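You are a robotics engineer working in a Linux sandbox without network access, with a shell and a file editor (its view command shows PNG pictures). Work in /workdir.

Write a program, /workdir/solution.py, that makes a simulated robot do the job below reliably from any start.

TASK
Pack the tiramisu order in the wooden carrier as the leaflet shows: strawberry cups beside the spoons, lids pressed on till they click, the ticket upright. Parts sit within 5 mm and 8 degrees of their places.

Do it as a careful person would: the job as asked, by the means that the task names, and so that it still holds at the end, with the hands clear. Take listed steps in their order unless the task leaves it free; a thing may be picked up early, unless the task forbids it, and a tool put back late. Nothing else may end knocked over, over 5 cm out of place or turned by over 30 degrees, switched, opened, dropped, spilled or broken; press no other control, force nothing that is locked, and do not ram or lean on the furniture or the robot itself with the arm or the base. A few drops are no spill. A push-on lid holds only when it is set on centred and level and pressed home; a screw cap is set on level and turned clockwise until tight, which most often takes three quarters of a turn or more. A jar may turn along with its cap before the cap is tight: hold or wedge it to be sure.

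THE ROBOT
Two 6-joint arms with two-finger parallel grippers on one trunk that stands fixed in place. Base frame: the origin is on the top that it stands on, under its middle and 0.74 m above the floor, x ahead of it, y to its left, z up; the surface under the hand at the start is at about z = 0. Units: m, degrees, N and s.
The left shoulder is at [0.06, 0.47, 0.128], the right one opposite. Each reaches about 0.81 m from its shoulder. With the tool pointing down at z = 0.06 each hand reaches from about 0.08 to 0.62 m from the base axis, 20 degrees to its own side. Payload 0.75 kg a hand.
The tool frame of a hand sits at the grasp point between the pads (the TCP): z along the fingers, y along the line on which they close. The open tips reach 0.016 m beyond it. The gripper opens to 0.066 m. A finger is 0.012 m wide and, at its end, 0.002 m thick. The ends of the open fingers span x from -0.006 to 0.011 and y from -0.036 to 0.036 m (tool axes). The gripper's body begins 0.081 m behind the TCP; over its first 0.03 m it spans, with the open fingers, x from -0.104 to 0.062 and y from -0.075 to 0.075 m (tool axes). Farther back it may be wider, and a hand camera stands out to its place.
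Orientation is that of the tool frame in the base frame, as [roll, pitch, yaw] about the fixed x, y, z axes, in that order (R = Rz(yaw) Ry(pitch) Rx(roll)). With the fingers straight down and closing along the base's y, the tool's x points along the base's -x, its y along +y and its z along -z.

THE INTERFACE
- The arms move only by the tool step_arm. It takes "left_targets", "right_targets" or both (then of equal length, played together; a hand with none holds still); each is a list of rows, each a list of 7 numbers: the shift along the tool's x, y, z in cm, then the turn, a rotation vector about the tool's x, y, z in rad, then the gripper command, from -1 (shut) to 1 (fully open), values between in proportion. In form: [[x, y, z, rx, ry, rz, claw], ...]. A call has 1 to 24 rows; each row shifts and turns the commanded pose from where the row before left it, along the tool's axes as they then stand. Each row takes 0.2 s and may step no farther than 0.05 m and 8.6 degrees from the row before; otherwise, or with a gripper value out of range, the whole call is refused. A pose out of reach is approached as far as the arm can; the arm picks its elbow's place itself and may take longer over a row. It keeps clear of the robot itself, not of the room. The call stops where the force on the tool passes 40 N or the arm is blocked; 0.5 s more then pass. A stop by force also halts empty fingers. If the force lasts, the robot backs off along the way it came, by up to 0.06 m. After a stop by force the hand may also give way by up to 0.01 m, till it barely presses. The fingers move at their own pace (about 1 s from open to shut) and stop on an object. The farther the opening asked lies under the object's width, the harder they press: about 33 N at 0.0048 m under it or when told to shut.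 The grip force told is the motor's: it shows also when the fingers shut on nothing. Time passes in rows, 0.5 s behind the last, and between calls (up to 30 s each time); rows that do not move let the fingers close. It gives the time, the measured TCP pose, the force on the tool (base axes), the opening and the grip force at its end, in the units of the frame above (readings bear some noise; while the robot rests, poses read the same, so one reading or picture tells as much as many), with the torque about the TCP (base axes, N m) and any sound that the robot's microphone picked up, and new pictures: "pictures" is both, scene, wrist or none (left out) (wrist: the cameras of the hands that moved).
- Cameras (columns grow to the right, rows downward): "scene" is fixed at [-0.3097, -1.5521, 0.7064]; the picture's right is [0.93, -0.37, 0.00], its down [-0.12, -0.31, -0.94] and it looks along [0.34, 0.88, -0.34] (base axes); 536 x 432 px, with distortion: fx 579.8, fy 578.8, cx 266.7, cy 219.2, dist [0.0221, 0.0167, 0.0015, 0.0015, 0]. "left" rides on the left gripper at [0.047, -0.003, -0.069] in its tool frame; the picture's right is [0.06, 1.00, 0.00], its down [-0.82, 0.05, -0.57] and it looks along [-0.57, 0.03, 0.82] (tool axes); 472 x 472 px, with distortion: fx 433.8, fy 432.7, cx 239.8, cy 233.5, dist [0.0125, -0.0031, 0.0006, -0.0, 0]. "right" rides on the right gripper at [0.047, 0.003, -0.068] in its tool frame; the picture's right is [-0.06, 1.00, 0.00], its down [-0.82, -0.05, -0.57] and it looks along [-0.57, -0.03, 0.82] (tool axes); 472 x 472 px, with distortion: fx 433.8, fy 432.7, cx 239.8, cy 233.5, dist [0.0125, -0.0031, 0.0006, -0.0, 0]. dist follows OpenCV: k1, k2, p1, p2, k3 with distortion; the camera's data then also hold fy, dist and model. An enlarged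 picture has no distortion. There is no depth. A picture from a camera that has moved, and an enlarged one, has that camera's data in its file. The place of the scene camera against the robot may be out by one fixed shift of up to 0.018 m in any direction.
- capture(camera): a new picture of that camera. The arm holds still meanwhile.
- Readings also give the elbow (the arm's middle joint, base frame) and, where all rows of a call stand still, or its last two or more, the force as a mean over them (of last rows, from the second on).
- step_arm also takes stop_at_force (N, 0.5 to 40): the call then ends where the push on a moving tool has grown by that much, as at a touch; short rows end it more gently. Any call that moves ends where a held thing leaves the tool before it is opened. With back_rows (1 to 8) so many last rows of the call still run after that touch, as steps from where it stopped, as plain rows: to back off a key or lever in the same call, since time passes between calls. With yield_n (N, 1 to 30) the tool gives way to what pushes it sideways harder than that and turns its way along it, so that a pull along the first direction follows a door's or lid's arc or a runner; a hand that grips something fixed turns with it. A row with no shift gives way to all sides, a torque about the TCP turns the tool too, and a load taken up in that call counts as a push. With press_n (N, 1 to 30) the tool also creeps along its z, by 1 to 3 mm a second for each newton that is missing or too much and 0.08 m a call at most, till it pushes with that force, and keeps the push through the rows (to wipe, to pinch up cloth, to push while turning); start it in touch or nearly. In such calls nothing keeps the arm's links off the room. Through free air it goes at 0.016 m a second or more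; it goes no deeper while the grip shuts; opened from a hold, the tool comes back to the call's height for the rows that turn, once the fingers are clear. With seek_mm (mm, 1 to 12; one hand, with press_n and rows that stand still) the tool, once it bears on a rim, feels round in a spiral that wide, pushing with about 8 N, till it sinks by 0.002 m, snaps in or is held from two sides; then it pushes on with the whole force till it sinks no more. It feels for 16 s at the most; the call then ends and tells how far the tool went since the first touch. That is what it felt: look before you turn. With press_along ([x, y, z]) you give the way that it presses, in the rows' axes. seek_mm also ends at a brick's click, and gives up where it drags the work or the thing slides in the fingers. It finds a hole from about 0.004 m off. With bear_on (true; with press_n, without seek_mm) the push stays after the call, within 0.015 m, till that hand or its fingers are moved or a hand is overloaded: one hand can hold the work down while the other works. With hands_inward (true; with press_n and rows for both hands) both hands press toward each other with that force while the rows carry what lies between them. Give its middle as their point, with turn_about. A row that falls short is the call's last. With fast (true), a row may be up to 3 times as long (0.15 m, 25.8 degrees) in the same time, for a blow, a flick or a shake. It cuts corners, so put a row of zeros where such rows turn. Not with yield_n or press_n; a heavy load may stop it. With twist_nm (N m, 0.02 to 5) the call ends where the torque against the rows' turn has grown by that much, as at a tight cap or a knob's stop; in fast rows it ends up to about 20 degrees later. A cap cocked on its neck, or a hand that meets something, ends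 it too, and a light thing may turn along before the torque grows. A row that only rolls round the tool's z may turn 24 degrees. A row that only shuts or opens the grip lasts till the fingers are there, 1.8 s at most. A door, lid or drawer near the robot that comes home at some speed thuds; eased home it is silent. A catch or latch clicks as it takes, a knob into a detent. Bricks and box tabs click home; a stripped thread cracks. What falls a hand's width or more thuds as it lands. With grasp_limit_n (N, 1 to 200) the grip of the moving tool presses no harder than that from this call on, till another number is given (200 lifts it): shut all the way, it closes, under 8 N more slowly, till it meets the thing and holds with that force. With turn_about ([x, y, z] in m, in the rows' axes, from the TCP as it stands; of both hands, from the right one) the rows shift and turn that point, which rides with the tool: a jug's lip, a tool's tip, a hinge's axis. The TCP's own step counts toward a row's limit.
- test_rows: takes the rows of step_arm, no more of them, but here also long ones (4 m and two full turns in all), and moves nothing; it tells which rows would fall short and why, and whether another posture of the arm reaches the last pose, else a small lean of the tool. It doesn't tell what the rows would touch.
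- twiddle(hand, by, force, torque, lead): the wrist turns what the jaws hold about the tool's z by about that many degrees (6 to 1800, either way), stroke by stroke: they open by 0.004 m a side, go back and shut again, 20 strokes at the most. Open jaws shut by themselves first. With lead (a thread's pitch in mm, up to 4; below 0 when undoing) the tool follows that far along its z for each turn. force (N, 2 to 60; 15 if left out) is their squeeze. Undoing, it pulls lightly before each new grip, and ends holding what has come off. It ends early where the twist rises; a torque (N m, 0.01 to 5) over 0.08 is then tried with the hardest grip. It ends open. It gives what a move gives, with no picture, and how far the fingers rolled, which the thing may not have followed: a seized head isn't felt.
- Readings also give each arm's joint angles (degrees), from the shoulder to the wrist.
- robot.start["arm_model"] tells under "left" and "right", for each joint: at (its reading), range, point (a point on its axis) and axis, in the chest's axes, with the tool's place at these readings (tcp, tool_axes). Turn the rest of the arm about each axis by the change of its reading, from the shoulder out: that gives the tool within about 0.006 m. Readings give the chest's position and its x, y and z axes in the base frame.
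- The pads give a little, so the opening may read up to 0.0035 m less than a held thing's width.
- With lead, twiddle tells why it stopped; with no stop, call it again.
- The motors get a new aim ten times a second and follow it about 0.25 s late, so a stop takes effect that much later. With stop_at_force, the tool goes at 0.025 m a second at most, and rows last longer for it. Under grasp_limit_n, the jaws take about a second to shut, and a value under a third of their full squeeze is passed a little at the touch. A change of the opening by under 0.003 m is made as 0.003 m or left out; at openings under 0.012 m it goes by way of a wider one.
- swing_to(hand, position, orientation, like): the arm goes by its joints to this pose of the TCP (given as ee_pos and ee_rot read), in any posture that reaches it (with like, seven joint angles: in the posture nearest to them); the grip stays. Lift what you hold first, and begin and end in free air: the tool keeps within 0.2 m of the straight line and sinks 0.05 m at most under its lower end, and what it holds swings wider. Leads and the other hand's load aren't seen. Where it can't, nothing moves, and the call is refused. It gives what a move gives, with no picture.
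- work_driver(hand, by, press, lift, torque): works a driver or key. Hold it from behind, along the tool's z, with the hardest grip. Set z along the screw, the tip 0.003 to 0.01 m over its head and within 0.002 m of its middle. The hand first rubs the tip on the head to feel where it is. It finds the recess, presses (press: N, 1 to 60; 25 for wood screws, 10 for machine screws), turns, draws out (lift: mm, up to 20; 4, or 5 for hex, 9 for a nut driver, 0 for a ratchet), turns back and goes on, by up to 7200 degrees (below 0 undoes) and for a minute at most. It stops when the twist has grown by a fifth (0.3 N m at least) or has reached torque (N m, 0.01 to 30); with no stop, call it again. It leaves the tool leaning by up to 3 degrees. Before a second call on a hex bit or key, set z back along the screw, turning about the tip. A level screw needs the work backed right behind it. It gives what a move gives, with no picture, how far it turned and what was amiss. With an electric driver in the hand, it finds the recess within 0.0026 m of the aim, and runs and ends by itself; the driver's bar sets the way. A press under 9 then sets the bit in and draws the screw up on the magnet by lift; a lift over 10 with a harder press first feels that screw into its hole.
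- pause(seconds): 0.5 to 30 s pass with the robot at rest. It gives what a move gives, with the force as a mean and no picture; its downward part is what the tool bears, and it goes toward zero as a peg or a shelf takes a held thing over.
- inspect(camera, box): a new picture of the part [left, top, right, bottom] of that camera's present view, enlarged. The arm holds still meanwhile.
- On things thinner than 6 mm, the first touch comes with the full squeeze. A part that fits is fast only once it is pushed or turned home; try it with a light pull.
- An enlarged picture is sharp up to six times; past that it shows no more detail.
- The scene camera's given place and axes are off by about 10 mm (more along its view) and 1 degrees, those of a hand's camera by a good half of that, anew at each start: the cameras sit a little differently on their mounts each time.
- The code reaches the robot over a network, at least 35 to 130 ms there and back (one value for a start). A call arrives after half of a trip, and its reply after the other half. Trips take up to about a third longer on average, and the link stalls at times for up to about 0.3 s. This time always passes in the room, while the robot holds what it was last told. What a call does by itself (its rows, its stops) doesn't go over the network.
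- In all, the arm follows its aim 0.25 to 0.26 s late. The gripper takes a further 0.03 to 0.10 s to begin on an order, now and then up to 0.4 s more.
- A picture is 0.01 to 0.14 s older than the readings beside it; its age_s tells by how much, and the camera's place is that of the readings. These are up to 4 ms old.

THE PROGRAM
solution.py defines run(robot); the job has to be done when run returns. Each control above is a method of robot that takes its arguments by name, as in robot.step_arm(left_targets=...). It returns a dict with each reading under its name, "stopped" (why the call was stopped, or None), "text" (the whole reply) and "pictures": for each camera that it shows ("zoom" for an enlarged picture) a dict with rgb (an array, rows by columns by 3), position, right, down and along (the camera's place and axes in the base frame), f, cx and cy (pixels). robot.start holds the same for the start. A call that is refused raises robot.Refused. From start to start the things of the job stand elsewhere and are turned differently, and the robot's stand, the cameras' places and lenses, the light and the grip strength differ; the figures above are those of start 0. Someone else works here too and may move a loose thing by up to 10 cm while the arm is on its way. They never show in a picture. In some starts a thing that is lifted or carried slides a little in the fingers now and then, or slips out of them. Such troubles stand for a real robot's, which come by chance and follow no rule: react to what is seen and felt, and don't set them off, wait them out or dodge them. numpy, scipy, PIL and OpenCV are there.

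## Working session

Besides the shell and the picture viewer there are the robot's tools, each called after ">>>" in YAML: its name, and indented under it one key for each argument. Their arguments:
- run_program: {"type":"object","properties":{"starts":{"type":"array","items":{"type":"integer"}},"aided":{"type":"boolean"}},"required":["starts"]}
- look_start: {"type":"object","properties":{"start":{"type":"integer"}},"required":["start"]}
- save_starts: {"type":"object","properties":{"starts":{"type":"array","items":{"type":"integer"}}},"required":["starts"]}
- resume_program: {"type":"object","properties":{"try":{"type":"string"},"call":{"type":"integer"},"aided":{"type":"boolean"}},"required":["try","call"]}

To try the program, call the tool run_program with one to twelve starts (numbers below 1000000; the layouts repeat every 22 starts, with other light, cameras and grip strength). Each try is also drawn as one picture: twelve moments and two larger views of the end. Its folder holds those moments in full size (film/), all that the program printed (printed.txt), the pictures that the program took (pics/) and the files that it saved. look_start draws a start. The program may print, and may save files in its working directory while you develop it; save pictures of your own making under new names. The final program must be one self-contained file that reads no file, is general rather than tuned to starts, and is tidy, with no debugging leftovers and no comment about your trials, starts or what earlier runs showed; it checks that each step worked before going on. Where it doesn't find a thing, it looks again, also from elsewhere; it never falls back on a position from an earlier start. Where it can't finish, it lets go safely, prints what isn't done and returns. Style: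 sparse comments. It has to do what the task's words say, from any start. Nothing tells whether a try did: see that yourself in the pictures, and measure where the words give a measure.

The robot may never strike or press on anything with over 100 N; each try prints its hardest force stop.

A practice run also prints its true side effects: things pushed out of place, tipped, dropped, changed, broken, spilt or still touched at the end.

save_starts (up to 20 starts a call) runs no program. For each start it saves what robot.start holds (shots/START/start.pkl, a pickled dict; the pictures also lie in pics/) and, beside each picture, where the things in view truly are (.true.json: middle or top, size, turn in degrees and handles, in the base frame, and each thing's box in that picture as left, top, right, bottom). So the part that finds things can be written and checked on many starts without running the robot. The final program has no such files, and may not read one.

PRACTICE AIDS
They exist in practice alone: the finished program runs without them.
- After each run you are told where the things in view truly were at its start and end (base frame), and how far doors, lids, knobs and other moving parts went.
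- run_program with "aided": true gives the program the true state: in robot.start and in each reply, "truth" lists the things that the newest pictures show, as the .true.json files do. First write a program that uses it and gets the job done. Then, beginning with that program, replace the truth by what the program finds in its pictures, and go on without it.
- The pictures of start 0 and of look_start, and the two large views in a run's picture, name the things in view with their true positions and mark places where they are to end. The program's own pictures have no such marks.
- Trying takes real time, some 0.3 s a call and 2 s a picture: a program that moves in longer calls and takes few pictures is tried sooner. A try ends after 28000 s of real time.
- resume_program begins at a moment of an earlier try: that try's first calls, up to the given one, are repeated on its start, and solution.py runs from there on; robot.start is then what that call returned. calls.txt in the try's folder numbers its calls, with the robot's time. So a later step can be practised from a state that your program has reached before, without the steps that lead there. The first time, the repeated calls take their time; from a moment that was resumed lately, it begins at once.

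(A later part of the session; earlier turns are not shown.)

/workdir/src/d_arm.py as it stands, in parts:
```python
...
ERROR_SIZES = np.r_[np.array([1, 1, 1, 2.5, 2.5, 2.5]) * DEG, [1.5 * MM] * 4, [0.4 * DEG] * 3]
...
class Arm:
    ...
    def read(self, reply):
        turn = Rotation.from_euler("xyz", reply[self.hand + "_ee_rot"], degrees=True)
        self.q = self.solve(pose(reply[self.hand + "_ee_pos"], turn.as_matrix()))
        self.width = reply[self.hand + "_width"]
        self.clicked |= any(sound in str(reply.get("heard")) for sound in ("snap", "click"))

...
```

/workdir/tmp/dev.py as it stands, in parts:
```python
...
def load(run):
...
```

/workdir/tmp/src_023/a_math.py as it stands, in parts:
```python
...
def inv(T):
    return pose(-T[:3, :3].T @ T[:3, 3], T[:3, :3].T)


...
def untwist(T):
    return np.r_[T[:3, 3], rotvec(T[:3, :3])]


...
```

```bash
cd /workdir && cat tmp/dev.py; python3 - <<'E'
exec(open('/workdir/tmp/dev.py').read())
F=pickle.load(open('runs/027_start41/fits.pkl','rb'))
for i,f in enumerate(F):
    if f['kind']=='carrier': print(i,f['i'],f['hand'],f['good'],'%.2f'%f['support'],f['count'],(untwist(inv(f['guess'])@f['M'])*U).round(1), (f['errors']/ERROR_SIZES).round(1))
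E
```

```text
import sys,pickle,glob,json,os,time
G=globals()
for f in sorted(glob.glob('/workdir/src/*.py')): exec(compile(open(f).read(),f,'exec'),G)
np.set_printoptions(suppress=True,precision=2,linewidth=200)
def wrap(a): return (a+np.pi)%(2*np.pi)-np.pi
U=np.repeat([1000,1/DEG],3)
def draw(fit,im=None,scale=2):
    if im is None: im=cv2.resize(fit.view.rgb.astype(np.uint8),None,fx=scale,fy=scale,interpolation=cv2.INTER_CUBIC)
    p,uv,n,k=fit.outline()
    for a,kk in zip(uv,k): cv2.circle(im,tuple(((a+.5)*scale*16-8).round().astype(int)),int(10*scale**.5),[(0,255,0),(0,255,255),(255,0,255)][kk],-1,cv2.LINE_AA,4)
    return im
def show(ims,cols=2,out='/workdir/tmp/m.png',size=None):
    ims=[cv2.resize(i,(size,size),interpolation=cv2.INTER_AREA) if size else i for i in ims]
    while len(ims)%cols: ims.append(ims[0]*0)
    cv2.imwrite(out,np.vstack([np.hstack(ims[i:i+cols]) for i in range(0,len(ims),cols)])[...,::-1])
def fat(r):
    r=dict(r); r['pictures']={k:{**p,'rgb':cv2.imdecode(p['rgb'],1)} for k,p in r.get('pictures',{}).items()}; return r
def load(run):
    d=glob.glob(f'/workdir/runs/{run}')[0]; L=pickle.load(open(d+'/log.pkl','rb'))
    class Rb: start=fat(L[0][2])
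    R=Room(Rb); V=[]
    for i,(n,k,r) in enumerate(L):
        for a in R.arms:
            if a.hand+'_ee_pos' in r: a.read(r)
            if i and a.hand in r['pictures']: v=View(fat(r)['pictures'][a.hand],a); v.i=i; V.append(v)
    for a in R.arms: find_mount(a,[v for v in V if v.arm is a][:6])
    for v in V: v.develop()
    R.truth=json.load(open(d+'/truth.json')) if os.path.exists(d+'/truth.json') else None
    return R,V,L
def truthT(t):
    n=t['name']; T=flat(*t['centre'][:2],t['yaw']*DEG)
    if 'carrier' in n: T=T@pose((-.01,-.007,0))
    if 'spoon' in n or 'ticket' in n: T=raised(T,.006)
    return T
NAMES={'carrier':'carrier','ice pack':'ice','pot holder':'holder','strawberry cup':'straw','coffee cup':'coffee','lid':'lid','spoon':'spoon','ticket':'ticket'}
def layout(S):
    class Rb: start=pickle.load(open(f'/workdir/shots/{S}/start.pkl','rb'))
    R=Room(Rb); tr={}
    for f in sorted(glob.glob(f'/workdir/shots/{S}/pics/*.true.json')):
        for t in json.load(open(f))['things']: tr[(t['name'],tuple(t['centre']))]=t
    tr=list(tr.values())
    for th in R.things:
        c=[t for t in tr if NAMES.get(th.kind.name,'??') in t['name']]
        if c: th.T=truthT(c[0]); tr.remove(c[0])
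    tk=R.all_of(TICKET)[0].T; R.rack.T=flat(round(tk[0,3],2),tk[1,3]+.0855)
    x=R.rack.T[0,3]; R.leaflet.T=flat(x+.032,R.rack.T[1,3]-.35)@pose((-.005,0,0),about(1,27*DEG))
    for a in R.arms: a.q=a.angles(outlook(a,*PARKED))
    return R
0 13 left False 0.00 0 [-0.5 -1.7 -0.8 -0.1 -0.1 -0.4] [0. 0. 0. 0. 0. 0. 0. 0. 0. 0. 0. 0. 0.]
1 7 left False 0.00 0 [-1.7  0.  -2.2 -0.1  0.2 -0.3] [0. 0. 0. 0. 0. 0. 0. 0. 0. 0. 0. 0. 0.]
2 11 left False 0.00 0 [ 0.7 -1.2 -2.6  0.3  0.1 -0.9] [0. 0. 0. 0. 0. 0. 0. 0. 0. 0. 0. 0. 0.]
3 13 left False 0.00 0 [-0.7  1.6 -0.2  0.1  0.1 -0.4] [0. 0. 0. 0. 0. 0. 0. 0. 0. 0. 0. 0. 0.]
4 7 left False 0.00 0 [ 0.6  0.6  0.2  0.1 -0.   0.3] [0. 0. 0. 0. 0. 0. 0. 0. 0. 0. 0. 0. 0.]
5 11 left False 0.31 59 [-0.2 -7.9  0.3 -0.7  0.  -0.8] [0. 0. 0. 0. 0. 0. 0. 0. 0. 0. 0. 0. 0.]
6 13 left False 0.00 0 [ 0.5  1.8 -0.3  0.2  0.  -0.4] [0. 0. 0. 0. 0. 0. 0. 0. 0. 0. 0. 0. 0.]
7 7 left False 0.03 7 [ 2.1 -0.2 -1.3  0.1 -0.2 -0.3] [0. 0. 0. 0. 0. 0. 0. 0. 0. 0. 0. 0. 0.]
8 11 left False 0.22 42 [-15.7  -0.8  -0.5  -0.1   1.3  -0.8] [0. 0. 0. 0. 0. 0. 0. 0. 0. 0. 0. 0. 0.]
9 13 left False 0.00 0 [ 0.8 -1.6  0.1 -0.1 -0.2 -0.4] [0. 0. 0. 0. 0. 0. 0. 0. 0. 0. 0. 0. 0.]
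10 7 left False 0.00 0 [-0.5 -0.3  0.5 -0.   0.  -0.1] [0. 0. 0. 0. 0. 0. 0. 0. 0. 0. 0. 0. 0.]
11 11 left False 0.00 0 [ 0.3  1.8 -1.9 -0.1  0.  -0.8] [0. 0. 0. 0. 0. 0. 0. 0. 0. 0. 0. 0. 0.]
12 5 left False 0.33 133 [13.6 17.1 23.4  3.2 -1.8  1.1] [0. 0. 0. 0. 0. 0. 0. 0. 0. 0. 0. 0. 0.]
13 17 right False 0.32 96 [ 76.6  26.4 -26.2   4.5  -2.6  -0.2] [0. 0. 0. 0. 0. 0. 0. 0. 0. 0. 0. 0. 0.]
14 7 left True 0.61 139 [ 5.   5.4 -2.6 -1.   0.2  0.6] [0. 0. 0. 0. 0. 0. 0. 0. 0. 0. 0. 0. 0.]
15 5 left True 0.99 456 [ 19.3 -12.3   6.    2.4   0.5   0.9] [0. 0. 0. 0. 0. 0. 0. 0. 0. 0. 0. 0. 0.]
16 17 right True 0.99 273 [ 22.  -87.   10.7  -6.8   0.4   2.8] [0. 0. 0. 0. 0. 0. 0. 0. 0. 0. 0. 0. 0.]
17 7 left True 0.99 281 [ 10.3 -15.8  -2.2   1.6   1.3   1. ] [0. 0. 0. 0. 0. 0. 0. 0. 0. 0. 0. 0. 0.]
18 5 left False 0.51 225 [ -8.4 -20.1  -0.4  -4.3   3.3  -0.9] [0. 0. 0. 0. 0. 0. 0. 0. 0. 0. 0. 0. 0.]
19 17 right False 0.45 179 [-92.7 -15.5 -40.6  -4.9   2.5  -0.2] [0. 0. 0. 0. 0. 0. 0. 0. 0. 0. 0. 0. 0.]
20 7 left False 0.58 198 [-11.5  -8.5 -11.   -3.8   4.7  -0.2] [0. 0. 0. 0. 0. 0. 0. 0. 0. 0. 0. 0. 0.]
21 5 left True 0.61 212 [-19.3  12.3   5.8  -2.1  -0.5   0.9] [0. 0. 0. 0. 0. 0. 0. 0. 0. 0. 0. 0. 0.]
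22 17 right False 0.59 163 [-23.8  76.7 -19.3  -0.2   2.5  -2.4] [0. 0. 0. 0. 0. 0. 0. 0. 0. 0. 0. 0. 0.]
23 7 left False 0.60 137 [-30.5   2.3   1.1   0.8   1.5   0.3] [0. 0. 0. 0. 0. 0. 0. 0. 0. 0. 0. 0. 0.]
24 3 left True 1.00 121 [12.7  2.7  2.1  1.3 -1.4 -0.5] [0. 0. 0. 0. 0. 0. 0. 0. 0. 0. 0. 0. 0.]
25 5 left True 0.99 456 [-0.2  1.1  6.   2.4  0.4 -0. ] [0. 0. 0. 0. 0. 0. 0. 0. 0. 0. 0. 0. 0.]
26 7 left True 0.99 281 [-9.3 -2.2 -2.5  1.7  1.3  0.1] [0. 0. 0. 0. 0. 0. 0. 0. 0. 0. 0. 0. 0.]
27 9 left False 0.00 0 [0. 0. 0. 0. 0. 0.] [0. 0. 0. 0. 0. 0. 0. 0. 0. 0. 0. 0. 0.]
28 11 left True 0.97 171 [ 2.  -0.7  8.3  0.1  0.3 -0.4] [0. 0. 0. 0. 0. 0. 0. 0. 0. 0. 0. 0. 0.]
29 13 left False 0.00 0 [0. 0. 0. 0. 0. 0.] [0. 0. 0. 0. 0. 0. 0. 0. 0. 0. 0. 0. 0.]
30 15 right True 0.65 175 [  0.5 -74.  -33.5  -6.   -5.6   2.2] [0. 0. 0. 0. 0. 0. 0. 0. 0. 0. 0. 0. 0.]
31 17 right False 0.30 102 [ -0.6 -31.    5.6  -5.3   0.6   0.8] [0. 0. 0. 0. 0. 0. 0. 0. 0. 0. 0. 0. 0.]
32 19 right False 0.00 0 [0. 0. 0. 0. 0. 0.] [0. 0. 0. 0. 0. 0. 0. 0. 0. 0. 0. 0. 0.]
33 21 right False 0.00 0 [0. 0. 0. 0. 0. 0.] [0. 0. 0. 0. 0. 0. 0. 0. 0. 0. 0. 0. 0.]
34 23 right False 0.00 0 [0. 0. 0. 0. 0. 0.] [0. 0. 0. 0. 0. 0. 0. 0. 0. 0. 0. 0. 0.]
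35 25 right False 0.00 0 [0. 0. 0. 0. 0. 0.] [0. 0. 0. 0. 0. 0. 0. 0. 0. 0. 0. 0. 0.]
86 3 left True 1.00 119 [ 0.9  1.5 -0.8  0.1 -0.  -0.1] [ 2.5 -0.6  0.7 -0.6  0.6  0.1  0.3  1.8  0.   0.1  0.3  0.1  0. ]
87 5 left True 0.99 456 [ 0.1  0.1  0.   0.1 -0.1  0. ] [ 2.5 -0.6  0.7 -0.6  0.6  0.1  0.3  1.8  0.   0.1  0.3  0.1  0. ]
88 7 left True 0.99 281 [ 0.8 -0.8 -1.   0.  -0.1  0.1] [ 2.5 -0.6  0.7 -0.6  0.6  0.1  0.3  1.8  0.   0.1  0.3  0.1  0. ]
89 9 left False 0.00 0 [0. 0. 0. 0. 0. 0.] [ 2.5 -0.6  0.7 -0.6  0.6  0.1  0.3  1.8  0.   0.1  0.3  0.1  0. ]
90 11 left True 0.98 171 [-0.3  0.2  1.7  0.1  0.  -0. ] [ 2.5 -0.6  0.7 -0.6  0.6  0.1  0.3  1.8  0.   0.1  0.3  0.1  0. ]
91 13 left False 0.00 0 [0. 0. 0. 0. 0. 0.] [ 2.5 -0.6  0.7 -0.6  0.6  0.1  0.3  1.8  0.   0.1  0.3  0.1  0. ]
92 15 right False 0.60 166 [-1.8 -0.6 -3.  -0.1 -0.5 -0. ] [ 0.9 -4.1  2.6 -2.8  0.1 -0.2 -0.3 -1.8 -1.3  1.5  0.8 -1.5 -0. ]
93 17 right True 0.76 227 [ 19.5   0.1 -15.5   1.2  -1.9  -0.8] [ 0.9 -4.1  2.6 -2.8  0.1 -0.2 -0.3 -1.8 -1.3  1.5  0.8 -1.5 -0. ]
94 19 right False 0.00 0 [0. 0. 0. 0. 0. 0.] [ 0.9 -4.1  2.6 -2.8  0.1 -0.2 -0.3 -1.8 -1.3  1.5  0.8 -1.5 -0. ]
95 21 right False 0.00 0 [0. 0. 0. 0. 0. 0.] [ 0.9 -4.1  2.6 -2.8  0.1 -0.2 -0.3 -1.8 -1.3  1.5  0.8 -1.5 -0. ]
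96 23 right False 0.00 0 [0. 0. 0. 0. 0. 0.] [ 0.9 -4.1  2.6 -2.8  0.1 -0.2 -0.3 -1.8 -1.3  1.5  0.8 -1.5 -0. ]
97 25 right False 0.00 0 [0. 0. 0. 0. 0. 0.] [ 0.9 -4.1  2.6 -2.8  0.1 -0.2 -0.3 -1.8 -1.3  1.5  0.8 -1.5 -0. ]
98 27 right False 0.12 44 [-7.8 -3.5 11.8 -1.2  1.4  0.8] [ 0.9 -4.1  2.6 -2.8  0.1 -0.2 -0.3 -1.8 -1.3  1.5  0.8 -1.5 -0. ]
99 29 right False 0.36 128 [-1.3 -6.9  8.3  0.4  1.5  1.4] [ 0.9 -4.1  2.6 -2.8  0.1 -0.2 -0.3 -1.8 -1.3  1.5  0.8 -1.5 -0. ]
100 31 right False 0.14 52 [-7.5  0.9 11.3  1.4  1.3  1.6] [ 0.9 -4.1  2.6 -2.8  0.1 -0.2 -0.3 -1.8 -1.3  1.5  0.8 -1.5 -0. ]
101 33 right False 0.36 90 [-6.2 -1.4  6.2  1.2  0.9  0.5] [ 0.9 -4.1  2.6 -2.8  0.1 -0.2 -0.3 -1.8 -1.3  1.5  0.8 -1.5 -0. ]
102 35 right False 0.56 123 [-0.8  8.3  9.4  2.   1.6  0. ] [ 0.9 -4.1  2.6 -2.8  0.1 -0.2 -0.3 -1.8 -1.3  1.5  0.8 -1.5 -0. ]
103 38 left True 0.74 190 [ 4.1  1.6 -0.9  0.1 -0.7 -0.4] [ 2.5 -0.6  0.7 -0.6  0.6  0.1  0.3  1.8  0.   0.1  0.3  0.1  0. ]
104 40 left True 0.85 259 [ 2.7 -3.6 -1.5 -0.1  0.6 -0.1] [ 2.5 -0.6  0.7 -0.6  0.6  0.1  0.3  1.8  0.   0.1  0.3  0.1  0. ]
105 42 left True 1.00 322 [ 2.3  0.5  1.6  0.5 -0.6 -0. ] [ 2.5 -0.6  0.7 -0.6  0.6  0.1  0.3  1.8  0.   0.1  0.3  0.1  0. ]
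106 45 left True 1.00 313 [ 0.3 -0.2  0.9  0.5  0.3  0. ] [ 2.5 -0.6  0.7 -0.6  0.6  0.1  0.3  1.8  0.   0.1  0.3  0.1  0. ]
107 47 left True 0.80 321 [ 1.9 -0.9 -0.8 -0.1 -0.3 -0.3] [ 2.5 -0.6  0.7 -0.6  0.6  0.1  0.3  1.8  0.   0.1  0.3  0.1  0. ]
170 68 right False 0.01 2 [-0.4 -0.8  0.5 -0.1  0.1  0.1] [-1.1 -3.   0.7 -2.6 -0.1 -1.1 -0.1 -1.1 -0.5  0.7  0.1 -0.9 -0.2]
171 68 right False 0.08 23 [-2.3 11.2  0.1  0.2  0.  -2.4] [-1.1 -3.   0.7 -2.6 -0.1 -1.1 -0.1 -1.1 -0.5  0.7  0.1 -0.9 -0.2]
172 68 right False 0.32 109 [-26.8  17.8   0.9   0.2   0.1   1.4] [-1.1 -3.   0.7 -2.6 -0.1 -1.1 -0.1 -1.1 -0.5  0.7  0.1 -0.9 -0.2]
174 82 left True 0.99 417 [-0.1 -0.1 -0.1 -0.1  0.   0. ] [ 2.6  0.1  0.  -0.7  0.8  0.2  0.1  1.1 -0.2 -0.6 -0.2 -0.4  0. ]
178 101 right False 0.03 6 [-0.1  0.1  0.1 -0.  -0.  -0. ] [-1.1 -3.   0.7 -2.6 -0.1 -1.1 -0.1 -1.1 -0.5  0.7  0.1 -0.9 -0.2]
179 101 right False 0.32 65 [-14.6  12.1   1.1   0.1   0.1   1.8] [-1.1 -3.   0.7 -2.6 -0.1 -1.1 -0.1 -1.1 -0.5  0.7  0.1 -0.9 -0.2]
180 101 right False 0.29 60 [-16.3  12.5   0.7   0.1   0.    2.7] [-1.1 -3.   0.7 -2.6 -0.1 -1.1 -0.1 -1.1 -0.5  0.7  0.1 -0.9 -0.2]
182 117 left True 0.99 399 [ 0.1 -0.1 -0.  -0.1 -0.   0.1] [ 2.6  0.1  0.  -0.7  0.8  0.2  0.1  1.1 -0.2 -0.6 -0.2 -0.4  0. ]
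186 136 right False 0.01 1 [ 0.1  0.6 -0.1  0.  -0.  -0.1] [-1.1 -3.   0.7 -2.6 -0.1 -1.1 -0.1 -1.1 -0.5  0.7  0.1 -0.9 -0.2]
187 136 right False 0.37 59 [-3.3 17.4 -0.5  0.2 -0.   1.7] [-1.1 -3.   0.7 -2.6 -0.1 -1.1 -0.1 -1.1 -0.5  0.7  0.1 -0.9 -0.2]
188 136 right False 0.43 96 [-24.1  17.    0.1   0.1  -0.    1.7] [-1.1 -3.   0.7 -2.6 -0.1 -1.1 -0.1 -1.1 -0.5  0.7  0.1 -0.9 -0.2]
190 152 left True 0.99 413 [-0.   0.1 -0.1 -0.1  0.  -0. ] [ 2.6  0.1  0.  -0.7  0.8  0.2  0.1  1.1 -0.2 -0.6 -0.2 -0.4  0. ]
194 172 right False 0.03 11 [-0.1  0.   0.3 -0.   0.  -0. ] [-1.1 -3.   0.7 -2.6 -0.1 -1.1 -0.1 -1.1 -0.5  0.7  0.1 -0.9 -0.2]
195 172 right False 0.11 38 [-6.1 -2.4  0.8 -0.   0.1  1.8] [-1.1 -3.   0.7 -2.6 -0.1 -1.1 -0.1 -1.1 -0.5  0.7  0.1 -0.9 -0.2]
196 172 right False 0.36 121 [-28.1  17.9   0.4   0.2   0.1   1.2] [-1.1 -3.   0.7 -2.6 -0.1 -1.1 -0.1 -1.1 -0.5  0.7  0.1 -0.9 -0.2]
198 187 left True 0.98 408 [ 0.1  0.1 -0.2 -0.   0.  -0. ] [ 2.6  0.1  0.  -0.7  0.8  0.2  0.1  1.1 -0.2 -0.6 -0.2 -0.4  0. ]
202 206 right False 0.10 29 [ 0.2  0.6 -0.6  0.1  0.   0. ] [-1.1 -3.   0.7 -2.6 -0.1 -1.1 -0.1 -1.1 -0.5  0.7  0.1 -0.9 -0.2]
203 206 right False 0.34 96 [ 8.4  2.2 -0.4  0.2 -0.2  1.1] [-1.1 -3.   0.7 -2.6 -0.1 -1.1 -0.1 -1.1 -0.5  0.7  0.1 -0.9 -0.2]
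204 206 right False 0.10 33 [-27.7  10.    1.   -0.    0.2  -5.6] [-1.1 -3.   0.7 -2.6 -0.1 -1.1 -0.1 -1.1 -0.5  0.7  0.1 -0.9 -0.2]
```

```bash
cd /workdir && cat src/d_arm.py; python3 - <<'E'
exec(open('/workdir/tmp/dev.py').read())
for d in sorted(glob.glob('runs/02[3-7]*/fits.pkl')):
    F=pickle.load(open(d,'rb'))
    for h in 'left','right':
        f=[f for f in F if f['hand']==h]
        if f: print(d[5:16],h[0],(f[-1]['errors']/ERROR_SIZES).round(1))
E
```

```text
# ---------------------------------------------------------------- arms

JOINTS = [0, 1, 3, 4, 5, 6]
OPEN = 66 * MM
STIFFNESS = np.array([43, 265, 227, 10, 37, 10])  # of the joints, N m / rad
# joint offsets, shift of the arm's base, length and turn of the hand
ERROR_SIZES = np.r_[np.array([1, 1, 1, 2.5, 2.5, 2.5]) * DEG, [1.5 * MM] * 4, [0.4 * DEG] * 3]


def camera_pose(picture):
    axes = np.array([picture["right"], picture["down"], picture["along"]]).T
    return pose(picture["position"], Rotation.from_matrix(axes).as_matrix())


class Arm:
    """Kinematics, calibration and motion of one arm. Angles q are those that the motors read."""

    def __init__(self, robot, hand):
        self.robot, self.hand, start = robot, hand, robot.start
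        model = start["arm_model"][hand]
        chest = np.array([0, 0, start["chest position"][2]]).round(3)
        points, axes = (np.array(model[key])[JOINTS] for key in ("point", "axis"))
        self.shoulder = points[1] + chest
        self.upper, self.fore, self.palm = np.linalg.norm(
            [points[2] - points[1], points[4] - points[2], model["tcp"] - points[4]], axis=1)
        at = self.solve(pose(model["tcp"] + chest, np.array(model["tool_axes"]).T))
        signs = np.sign((axes * self.frames(at)[1]).sum(1))
        room = (np.array(model["range"]) - np.array(model["at"])[:, None])[JOINTS] * DEG
        self.limits = np.sort(at[:, None] + signs[:, None] * room)
        self.errors = np.zeros(len(ERROR_SIZES))
        self.doubt = spread(10, 10, 10, 3, 3, 3)
        self.droop = np.zeros(6)
        self.claw, self.partner, self.clicked = 1.0, None, False
        self.load, self.hold, self.grip, self.loose = None, None, None, None
        self.grey, self.table = None, np.inf
        self.failures = []
        self.read(start)
        self.command = self.q + self.lags(self.q)[0]
        self.mount = inv(self.chain(self.q)) @ camera_pose(start["pictures"][hand])

    def read(self, reply):
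        turn = Rotation.from_euler("xyz", reply[self.hand + "_ee_rot"], degrees=True)
        self.q = self.solve(pose(reply[self.hand + "_ee_pos"], turn.as_matrix()))
        self.width = reply[self.hand + "_width"]
        self.clicked |= any(sound in str(reply.get("heard")) for sound in ("snap", "click"))

    def frames(self, q):
        """Tool pose, joint axes, elbow and wrist."""
        waist = about(2, q[..., 0])
        fore = waist @ about(1, q[..., 1] + q[..., 2])
        rolled = fore @ about(0, q[..., 3])
        hand = rolled @ about(1, q[..., 4]) @ about(0, q[..., 5])
        elbow = self.shoulder + self.upper * (waist @ about(1, q[..., 1]))[..., 0]
        wrist = elbow + self.fore * fore[..., 0]
        axes = [waist[..., 2], waist[..., 1], waist[..., 1], fore[..., 0], rolled[..., 1], hand[..., 0]]
        tool = pose(wrist + self.palm * hand[..., 0], hand @ about(1, np.pi / 2))
        return tool, np.stack(axes, -2), elbow, wrist

    def chain(self, q):
        return self.frames(q)[0]

    def solve(self, T):
        """Joint angles for a pose; the elbow is straight where it is out of reach."""
        x, y, z = np.moveaxis(T[..., :3, 3] - self.palm * T[..., :3, 2] - self.shoulder, -1, 0)
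        cosine = (x * x + y * y + z * z - self.upper ** 2 - self.fore ** 2) / (2 * self.upper * self.fore)
        waist, elbow = np.arctan2(y, x), np.arccos(np.clip(cosine, -1, 1))
        shoulder = -np.arctan2(z, np.hypot(x, y)) - np.arctan2(
            self.fore * np.sin(elbow), self.upper + self.fore * np.cos(elbow))
        N = about(1, -shoulder - elbow) @ about(2, -waist) @ T[..., :3, :3] @ about(1, -np.pi / 2)
        return np.stack([waist, shoulder, elbow, np.arctan2(N[..., 1, 0], -N[..., 2, 0]),
                         np.arccos(np.clip(N[..., 0, 0], -1, 1)), np.arctan2(N[..., 0, 1], N[..., 0, 2])], -1)

    def ends(self):
        return pose(self.errors[6:9]), twist(np.r_[0, 0, self.errors[9:]])

    def tool(self, q=None):
        """Where the tool truly is."""
        base, hand = self.ends()
        return base @ self.chain((self.q if q is None else q) + self.errors[:6]) @ hand

    def angles(self, T):
        base, hand = self.ends()
        return self.solve(inv(base) @ T @ inv(hand)) - self.errors[:6]

    def strain(self, q):
        """0 for an easy posture, 1 and more at a limit or a singularity."""
        room = np.minimum(q - self.limits[:, 0], self.limits[:, 1] - q).min(-1) / DEG
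        elbow, roll, pitch = np.moveaxis(q[..., 2:5], -1, 0) / DEG
        return np.max([(16 - room) / 12, (50 - elbow) / 34, (40 - pitch) / 25, (np.abs(roll) - 70) / 60,
                       0 * room], axis=0)

    def shyness(self, q):
        """A cost for postures like those in which the present step has failed."""
        return sum(np.exp(-((q - failure) ** 2).sum(-1) / (25 * DEG) ** 2) for failure in self.failures)

    def send(self, commands, **options):
        """Plays joint commands as rows. Returns the last reply and whether all rows ran."""
        rows, previous = [], self.command
        for command in commands:
            step = untwist(inv(self.chain(previous)) @ self.chain(command))
            parts = int(max(np.linalg.norm(step[:3]) / 0.046, np.linalg.norm(step[3:]) / (8 * DEG))) + 1
            for q in np.linspace(previous, command, parts + 1)[1:]:
                step = untwist(inv(self.chain(previous)) @ self.chain(q))
                rows.append([*map(float, step[:3] * 100), *map(float, step[3:]), float(self.claw)])
                previous = q
        for first in range(0, len(rows), 24):
            try:
                reply = self.robot.step_arm(**{self.hand + "_targets": rows[first:first + 24]}, **options)
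            except self.robot.Refused as refusal:
                raise Trouble(f"a move of the {self.hand} arm was refused") from refusal
            self.read(reply)
            self.partner.read(reply)
            whole = not reply["stopped"] and not any("out of reach" in key for key in reply)
            if not whole:
                previous, self.droop = self.q, np.zeros(6)
                break
        self.command = previous
        if self.load and (self.width < self.hold.width / 4 or "left the tool" in str(reply["stopped"])):
            raise Slipped(f"the {self.load.kind.name} slipped out of the fingers")
        return reply, whole

    def paced(self, path, pace):
        """Rows' worth of a joint path, eased at both ends."""
        poses = self.chain(path)
        shift = np.linalg.norm(np.diff(poses[:, :3, 3], axis=0), axis=1)
        turn = Rotation.from_matrix(poses[:-1, :3, :3].transpose(0, 2, 1) @ poses[1:, :3, :3]).magnitude()
        done = np.r_[0, np.cumsum(np.maximum(shift / pace, turn / min(7 * DEG, 4 * pace)) + 1e-9)]
        for count in itertools.count(1):
            steps = np.minimum(np.minimum(np.arange(count) + 1, count - np.arange(count)) * 0.3, 1)
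            if steps.sum() >= done[-1]:
                marks = np.cumsum(steps) / steps.sum() * done[-1]
                return np.array([np.interp(marks, done, joint) for joint in path.T]).T

    def lags(self, q):
        """How far the commands must lead the joints, against gravity and against friction."""
        inner, outer = (np.hypot(*(p - self.shoulder)[:2]) for p in self.frames(q)[2:])
        sag = np.array([0, -2.7 * outer, -1.1 * (outer - inner), 0, 0, 0])
        return sag * DEG, np.array([0.13, 2 * outer, 0.1 + 0.7 * abs(outer - inner), 0.07, 0.14, 0.11]) * DEG

    def follow(self, path, pace=0.04, **options):
        """Moves along a joint path, and learns what droop the model of the lags leaves."""
        before = mark = self.q
        lead, ways, commands = self.command - before, np.zeros(6), []
        for q in self.paced(np.vstack([before, path]), pace):
            going = np.abs(q - mark) > 0.05 * DEG
            ways, mark = np.where(going, np.sign(q - mark), ways), np.where(going, q, mark)
            sag, friction = self.lags(q)
            commands.append(q + np.where(ways != 0, sag + self.droop + ways * friction, lead))
        reply, whole = self.send(commands + commands[-1:], **options)
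        if whole:
            lag = self.command - self.q - sag
            moved = ways * (self.q - before) > 0.15 * DEG
            self.droop = np.where(moved, lag - ways * friction, np.clip(self.droop, lag - friction, lag + friction))
        return reply, whole

    def glide(self, goal, pace=0.02, **options):
        return self.follow(self.angles(blend(self.tool(), goal, np.linspace(0, 1, 7)[1:])), pace, **options)

    def fingers(self, width, **options):
        self.claw = 2 * min(width / OPEN, 1) - 1
        return self.send([self.command], **options)[0]

    def error(self, goal, point):
        T = self.tool()
        return np.r_[carry(goal, point) - carry(T, point), rotvec(goal[:3, :3] @ T[:3, :3].T)]

    def jacobian(self, point):
        T, axes, elbow, wrist = self.frames(self.q)
        levers = carry(T, point) - [self.shoulder, self.shoulder, elbow, wrist, wrist, wrist]
        return np.c_[np.cross(axes, levers), axes].T

    def correct(self, error, point):
        weights = 1 / np.r_[0.3 * MM, 0.3 * MM, 0.6 * MM, [0.3 * DEG] * 3]
        J = self.jacobian(point) * weights[:, None]
        change = np.linalg.solve(J.T @ J + np.eye(6) / (1.5 * DEG) ** 2, J.T @ (error * weights))
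        return self.follow([self.q + change], 0.02)

    def push(self, point):
        """The downward force at a point, but for a constant, from how far shoulder and elbow trail."""
        levers = -self.jacobian(point)[2, 1:3]
        return levers @ (self.droop * STIFFNESS)[1:3] / (levers @ levers)

    def descend(self, goal, point, gate, gauge):
        """Lowers a point that rides with the tool, plumb over its goal from the gate's height on.

        The gauge scales a sideways error so that 1 is just near enough. Returns how high over the goal
        the point ends: more than a little if something bears it.
        """
        error, patience = self.error(goal, point), 10
        pushes, free = [self.push(point)], self.droop
        for _ in range(45):
            height = -error[2]
            if height < 0.7 * MM:
                break
            room = height - gate - 4 * MM
            step = np.clip(room if height > gate else (gate - height) / 2, 2.5 * MM, 8 * MM)
            off = np.linalg.norm(gauge @ error[:2]) > 1 or abs(error[3:]).max() > 0.8 * DEG
            if off and patience and height > gate + 1.5 * MM:
                step = min(room / 2, 8 * MM)
                patience -= step < 2.5 * MM
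            error *= 0.9 if np.hypot(*error[:2]) > 2 * MM else 0.7 if height > gate else 0.4
            step = min(step, height + 0.3 * MM)
            error[2] = -step
            whole = self.correct(error, point)[1]
            error = self.error(goal, point)
            load = self.push(point) - np.median(pushes)
            if not whole or load > (4.5 if height + error[2] < step / 2 and len(pushes) > 2 else 8):
                self.droop = free
                break
            if load < 1.5 or len(pushes) < 3:
                pushes.append(self.push(point))
                free = self.droop
        return -error[2]

    def press(self, point):
        """Presses a point that rides with the tool straight down, harder and harder, until it clicks."""
        rest, give = self.command, -self.jacobian(point)[2] / STIFFNESS
        for force in range(6, 46, 3):
            if self.clicked:
                break
            reply, whole = self.send([rest + give * force] * 2)
            if not whole:
                return
            if np.linalg.norm(reply[self.hand + "_wrist_force"]) > 35:
                break
        self.send([rest])
023_start10 l [-0.6 -0.2 -0.2  0.2 -0.6 -0.7 -0.1  0.6 -0.5 -0.6 -0.3 -1.6 -0.1]
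023_start10 r [-0.4 -0.  -0.1 -0.   0.1 -0.5  0.1 -0.6 -0.6 -0.8 -0.7  0.6 -0.1]
023_start13 l [-0.1  0.1 -0.   0.3  0.  -0.  -0.1  1.1 -0.9 -0.7  0.3  0.3 -0. ]
023_start13 r [-0.6  0.1 -0.1  1.  -0.2 -0.6  0.1 -1.1 -0.3 -0.7 -0.3  0.3 -0.1]
023_start16 l [ 0.3 -0.1 -0.   0.5  0.2 -0.6  0.1  0.5 -0.5 -0.9  0.3  0.6 -0.1]
023_start16 r [ 0.9  0.2  0.  -0.2 -1.2 -0.5 -0.1 -0.5 -0.3 -0.5 -0.5  0.5 -0.1]
023_start17 l [ 1.  -0.2 -0.1 -1.9 -0.6  0.6  0.1  1.4 -0.4 -0.4  0.4  0.3  0.1]
023_start17 r [-0.5 -0.   0.1 -0.2  0.2 -1.3 -0.1 -1.4 -0.7 -0.8 -0.1  0.1 -0.2]
023_start18 l [-0.8 -0.2  0.2  1.7 -0.1 -0.8 -0.   0.4 -1.1 -1.   0.4  1.  -0.1]
023_start18 r [ 0.5  0.1 -0.2  0.4 -1.1  0.7  0.  -0.4 -0.4 -1.1 -0.5  0.4  0.1]
023_start24 l [-0.8 -0.1  0.2  0.7 -0.3  0.7 -0.2  0.9 -0.7 -1.4  0.6  1.1  0.1]
023_start24 r [-0.9 -0.1 -0.1  1.   0.2 -0.8  0.2 -0.9 -0.4 -0.6 -0.6  0.4 -0.1]
024_start10 l [-0.7 -0.2 -0.1  0.2 -0.6 -0.8 -0.1  0.7 -0.6 -0.8 -0.3 -1.6 -0.1]
024_start10 r [-0.3 -0.  -0.2 -0.   0.1 -0.5  0.1 -0.7 -0.7 -0.8 -0.7  0.6 -0.1]
024_start11 l [ 1.3 -0.1 -0.4 -0.5  1.  -0.9  0.2  1.5 -0.4 -0.8  0.8 -0.1 -0.1]
024_start11 r [ 1.   0.1 -0.5 -0.1 -0.8 -0.2 -0.2 -1.5 -0.9 -0.4 -0.6  0.5 -0. ]
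024_start12 l [-0.4  0.3 -0.5  0.1 -0.9 -0.2 -0.1  1.5 -0.9 -1.3  0.6  0.2 -0. ]
024_start12 r [-0.8 -0.1 -0.1  0.8 -0.5 -0.1  0.1 -1.5 -0.6 -0.4 -0.3  0.6 -0. ]
024_start14 l [ 0.7 -0.1  0.3 -0.9 -0.1 -0.   0.2 -0.   0.1 -1.1  0.3  1.  -0. ]
024_start14 r [ 1.5  0.2 -0.3 -2.   0.  -2.1 -0.2  0.  -0.4 -0.2  0.1 -0.8 -0.3]
024_start15 l [-0.2 -0.2  0.3 -0.3 -0.3 -0.7  0.1 -0.7 -0.  -0.2  0.1  0.7 -0.1]
024_start15 r [ 1.2  0.1  0.3 -2.1  0.3 -1.  -0.1  0.7 -0.1 -0.7 -0.3  0.9 -0.2]
024_start19 l [ 1.1  0.   0.1 -0.7  0.8  0.2  0.3 -0.3 -0.2 -0.6 -0.5 -0.6  0. ]
024_start19 r [ 2.5  0.1 -0.  -2.6 -0.1  1.1 -0.3  0.3 -0.9 -0.5  0.  -0.2  0.2]
024_start20 l [-0.9 -0.1  0.3  1.3  0.5 -0.7 -0.2 -0.1 -0.7 -0.6  0.7  0.6 -0.1]
024_start20 r [-0.8 -0.2  0.2  0.9  0.5 -0.6  0.2  0.1 -0.8 -0.8 -0.6  0.3 -0.1]
024_start9/ l [-0.2 -0.1  0.4 -0.1 -1.1 -0.3  0.   0.2 -0.5 -1.  -0.3 -0.2 -0. ]
024_start9/ r [ 0.4  0.1 -0.3 -0.8 -0.3  0.  -0.  -0.2 -0.4 -0.3  0.9 -0.8  0. ]
027_start21 l [-0.2  0.4 -0.1  1.4  0.6  1.9  0.2 -0.7 -0.5 -0.9  0.3  0.5  0.3]
027_start21 r [ 2.2  0.5 -0.7 -1.6 -1.  -1.6 -0.2  0.7 -1.1 -0.6 -0.9  0.5 -0.2]
027_start22 l [-0.1  0.1 -0.4  0.4  0.5 -0.6  0.   0.3 -1.1 -0.7  0.7  0.2 -0.1]
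027_start22 r [ 0.2  0.2  0.  -0.  -0.1 -0.1 -0.  -0.3 -0.3 -0.8 -0.1  0.5 -0. ]
027_start25 l [-1.7  0.2 -0.2  1.6 -0.7 -1.3 -0.2 -0.3 -0.6 -0.6  0.3  0.2 -0.2]
027_start25 r [-0.7  0.2 -0.5  0.3  0.7 -0.4  0.2  0.3 -0.5 -0.4 -0.2  0.2 -0.1]
027_start33 l [ 1.2 -0.1 -0.5 -0.5  1.  -0.9  0.2  1.5 -1.5 -1.   1.   0.2 -0.2]
027_start33 r [ 1.1  0.  -0.4 -0.1 -0.8 -0.2 -0.2 -1.5 -0.7 -0.4 -0.6 -0.1 -0. ]
027_start34 l [-0.2  0.3 -0.5  0.1 -0.9 -0.2 -0.1  1.3 -0.9 -1.1  0.4  0.7 -0. ]
027_start34 r [-0.9  0.1 -0.4  0.8 -0.4 -0.2  0.1 -1.3 -0.9 -0.7 -0.5  0.2 -0. ]
027_start39 l [ 1.1 -0.1 -0.2 -1.9 -0.6  0.6  0.1  1.5 -0.6 -0.8  0.4  1.1  0.1]
027_start39 r [-0.5  0.2 -0.1 -0.2  0.3 -1.2 -0.1 -1.5 -0.3 -0.7  0.   0.7 -0.2]
027_start40 l [-0.7 -0.3  0.4  1.7 -0.1 -0.7 -0.   0.1 -0.7 -0.4  0.5  0.4 -0.1]
027_start40 r [ 0.4  0.2 -0.2  0.4 -1.1  0.9  0.  -0.1 -0.1 -1.   0.6 -0.3  0.1]
027_start41 l [ 2.6  0.1  0.  -0.7  0.8  0.2  0.1  1.1 -0.2 -0.6 -0.2 -0.4  0. ]
027_start41 r [-1.1 -3.   0.7 -2.6 -0.1 -1.1 -0.1 -1.1 -0.5  0.7  0.1 -0.9 -0.2]
```

```bash
cd /workdir && python3 tmp/fv.py 027_start41 30 16 93 92 99 172
```

```text
30 carrier 0.65 175 [  0.54 -74.   -33.47  -5.96  -5.55   2.18] [1.75 0.23 1.25 0.27 0.2  0.17]
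16 carrier 0.99 273 [ 22.04 -87.    10.71  -6.81   0.44   2.83] [0.67 0.21 0.73 0.24 0.26 0.13]
93 carrier 0.76 227 [ 19.54   0.1  -15.46   1.15  -1.93  -0.82] [1.07 0.28 1.1  0.3  0.27 0.21]
92 carrier 0.60 166 [-1.8  -0.6  -3.04 -0.13 -0.55 -0.02] [1.65 0.26 1.22 0.25 0.18 0.17]
99 carrier 0.36 128 [-1.28 -6.88  8.32  0.44  1.55  1.39] [0.67 0.19 0.28 0.25 0.11 0.17]
172 carrier 0.32 109 [-26.85  17.77   0.9    0.21   0.07   1.4 ] [0.67 0.22 0.56 0.25 0.17 0.14]
```

View /workdir/tmp/m.png

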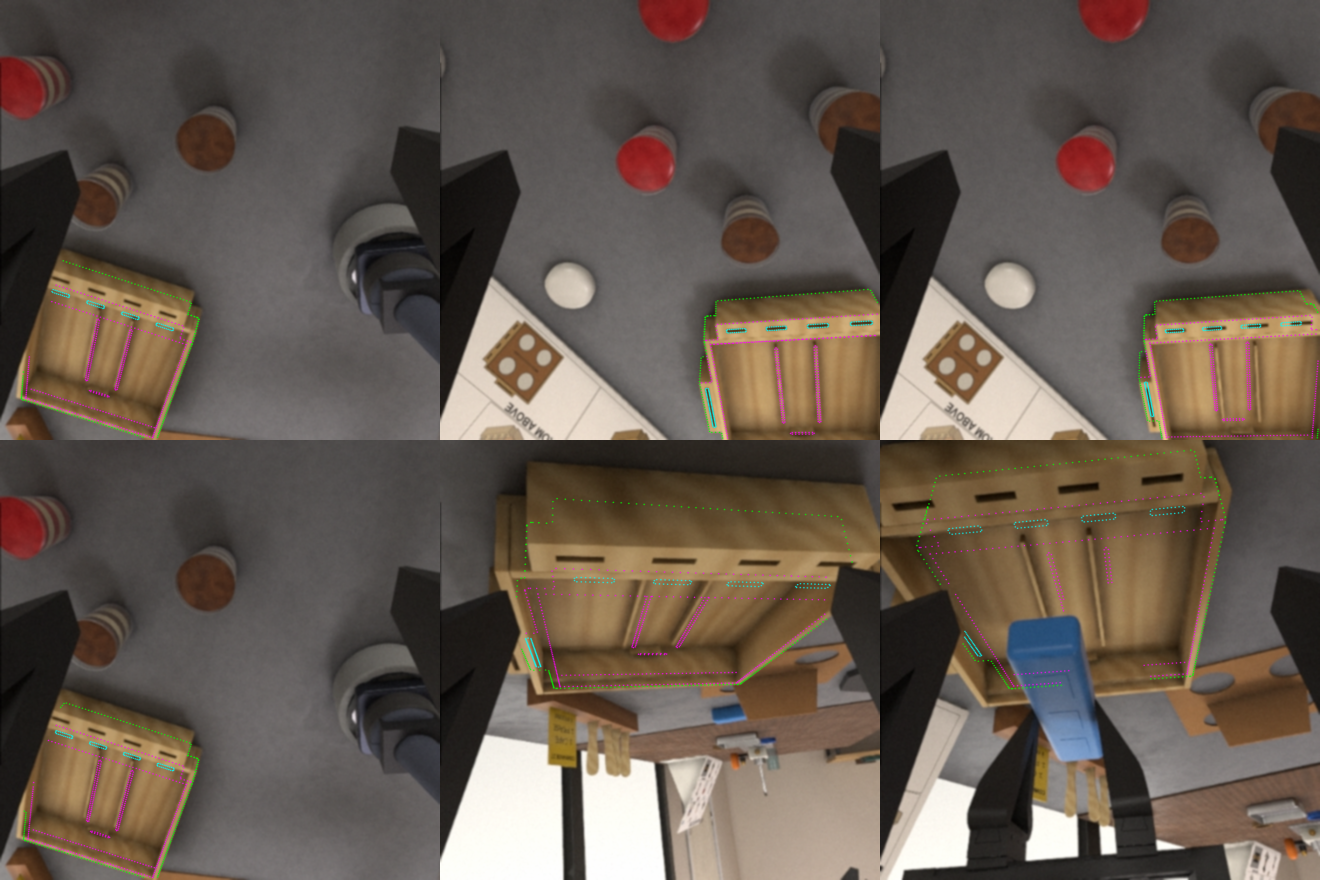

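```bash
cd /workdir && cp -r src tmp/src_027 && ls runs/*/log.pkl | wc -l && python3 - <<'E'
exec(open('/workdir/tmp/dev.py').read())
for d in sorted(glob.glob('runs/02[3-7]*/fits.pkl')):
    F=pickle.load(open(d,'rb'))
    c=[(i,f) for i,f in enumerate(F) if f['kind']=='carrier']
    # group by errors
    groups={}
    for i,f in c:
        if f['i']>50: break
        groups.setdefault(f['errors'].tobytes()+f['hand'].encode(),[]).append(f)
    s=''
    for g in groups.values():
        s+=' | '+g[0]['hand'][0]+' '+' '.join('%.0f'%(f['support']*100) for f in g[-11:] if f['count']>40)
    print(d[5:16],s)
E
```

```text
48
023_start10  | l 39 46 46 100 100 100 99 | r 50 37 62 87 100 100 87 84 100 | l 100 100 100 90 83 100 100 92 | r 100 87 87 100 96 92 100 99 98
023_start13  | l 38 52 86 99 99 99 99 98 | r 61 52 33 97 100 97 88 | l 99 99 98 94 83 100 100 92 | r 100 97 88 88 89 95 99 94
023_start16  | l 45 39 64 99 100 100 99 100 100 | r 49 52 40 98 97 97 | l 100 99 100 100 85 81 86 100 100 | r 97 97 95 87 99 99 99
023_start17  | r 99 55 37 56 75 92 95 99 | l 46 96 50 41 96 92 | l 96 92 88 89 99 86 92 | r 90 95 99 79 85 92 100 92
023_start18  | r 43 48 20 79 96 79 88 99 | l 46 60 34 100 100 100 100 95 | l 100 99 96 92 88 88 96 99 | r 96 79 92 99 97 80 99 86 78
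023_start24  | l 45 47 88 100 99 99 100 99 100 | r 45 47 39 93 99 93 96 | l 99 100 99 100 99 97 85 80 84 | r 99 96 94 87 92 100 96 95
024_start10  | l 38 44 47 99 100 99 99 | r 51 32 65 86 100 100 86 87 100 | l 100 99 99 92 82 100 100 90 | r 100 86 85 100 97 95 100 100 100
024_start11  | l 52 37 41 100 99 100 99 100 | r 51 35 50 95 99 99 95 | l 99 100 99 100 91 85 70 98 94 | r 99 95 94 92 91 98 97
024_start12  | l 52 42 99 56 100 99 100 100 | r 33 97 95 46 65 95 97 | l 99 99 100 100 100 87 88 86 88 | r 95 97 83 91 89 99 99
024_start14  | l 46 44 75 99 92 93 99 92 100 | r 40 45 40 83 82 84 97 | l 94 99 93 100 85 99 83 84 69 | r 97 84 96 90 81 85 91 96
024_start15  | l 29 55 47 98 99 98 99 93 | r 32 56 43 88 97 97 88 100 | l 97 98 99 97 93 76 100 90 100 | r 97 88 100 84 87 88 95 95
024_start19  | l 100 43 52 31 50 98 100 100 100 | r 31 99 26 36 100 99 | l 100 100 100 100 81 96 93 100 86 | r 100 99 76 85 89 100 99
024_start20  | r 57 47 97 43 97 97 85 | l 87 100 100 50 30 100 100 91 | l 100 100 93 95 85 100 100 92 | r 97 97 83 82 100 90 100 85
024_start9/  | l 96 35 51 44 95 96 100 97 | r 53 47 56 32 38 89 93 | l 96 96 100 98 99 93 85 92 88 | r 90 93 78 72 79 98 97
027_start21  | l 100 49 62 45 40 100 98 99 98 | r 20 91 42 39 88 91 | l 100 99 99 100 84 88 100 100 82 | r 88 91 85 78 85 99 84
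027_start22  | l 58 32 42 99 100 99 97 98 | r 48 39 56 81 96 92 82 | l 100 99 99 98 91 80 86 99 89 | r 94 83 87 69 99 95 68
027_start25  | l 51 68 100 27 97 100 91 | r 37 77 96 25 68 96 77 91 | l 97 100 94 83 75 100 87 94 | r 96 77 91 80 84 97 84 81
027_start33  | l 46 41 42 100 100 100 99 100 | r 50 42 39 93 100 100 93 | l 100 100 99 100 85 82 77 96 89 | r 100 93 96 94 91 96 98
027_start34  | l 33 43 100 71 100 100 99 100 | r 50 99 98 47 62 98 99 | l 100 100 99 100 65 86 81 99 92 | r 98 99 94 96 98 99 99
027_start39  | r 97 53 40 49 61 93 94 96 | l 45 95 55 41 95 89 | l 98 95 91 82 87 100 97 76 | r 96 94 96 72 82 92 100 92
027_start40  | r 57 46 99 46 99 99 93 99 | l 47 100 99 48 62 99 100 99 | l 98 100 100 56 85 82 100 100 | r 100 99 94 99 100 85 96 100 95
027_start41  | l 99 51 58 61 60 100 99 99 97 | r 32 99 45 59 65 30 | l 100 99 99 98 74 85 100 100 80 | r 60 76 12 36 14 36 56
```

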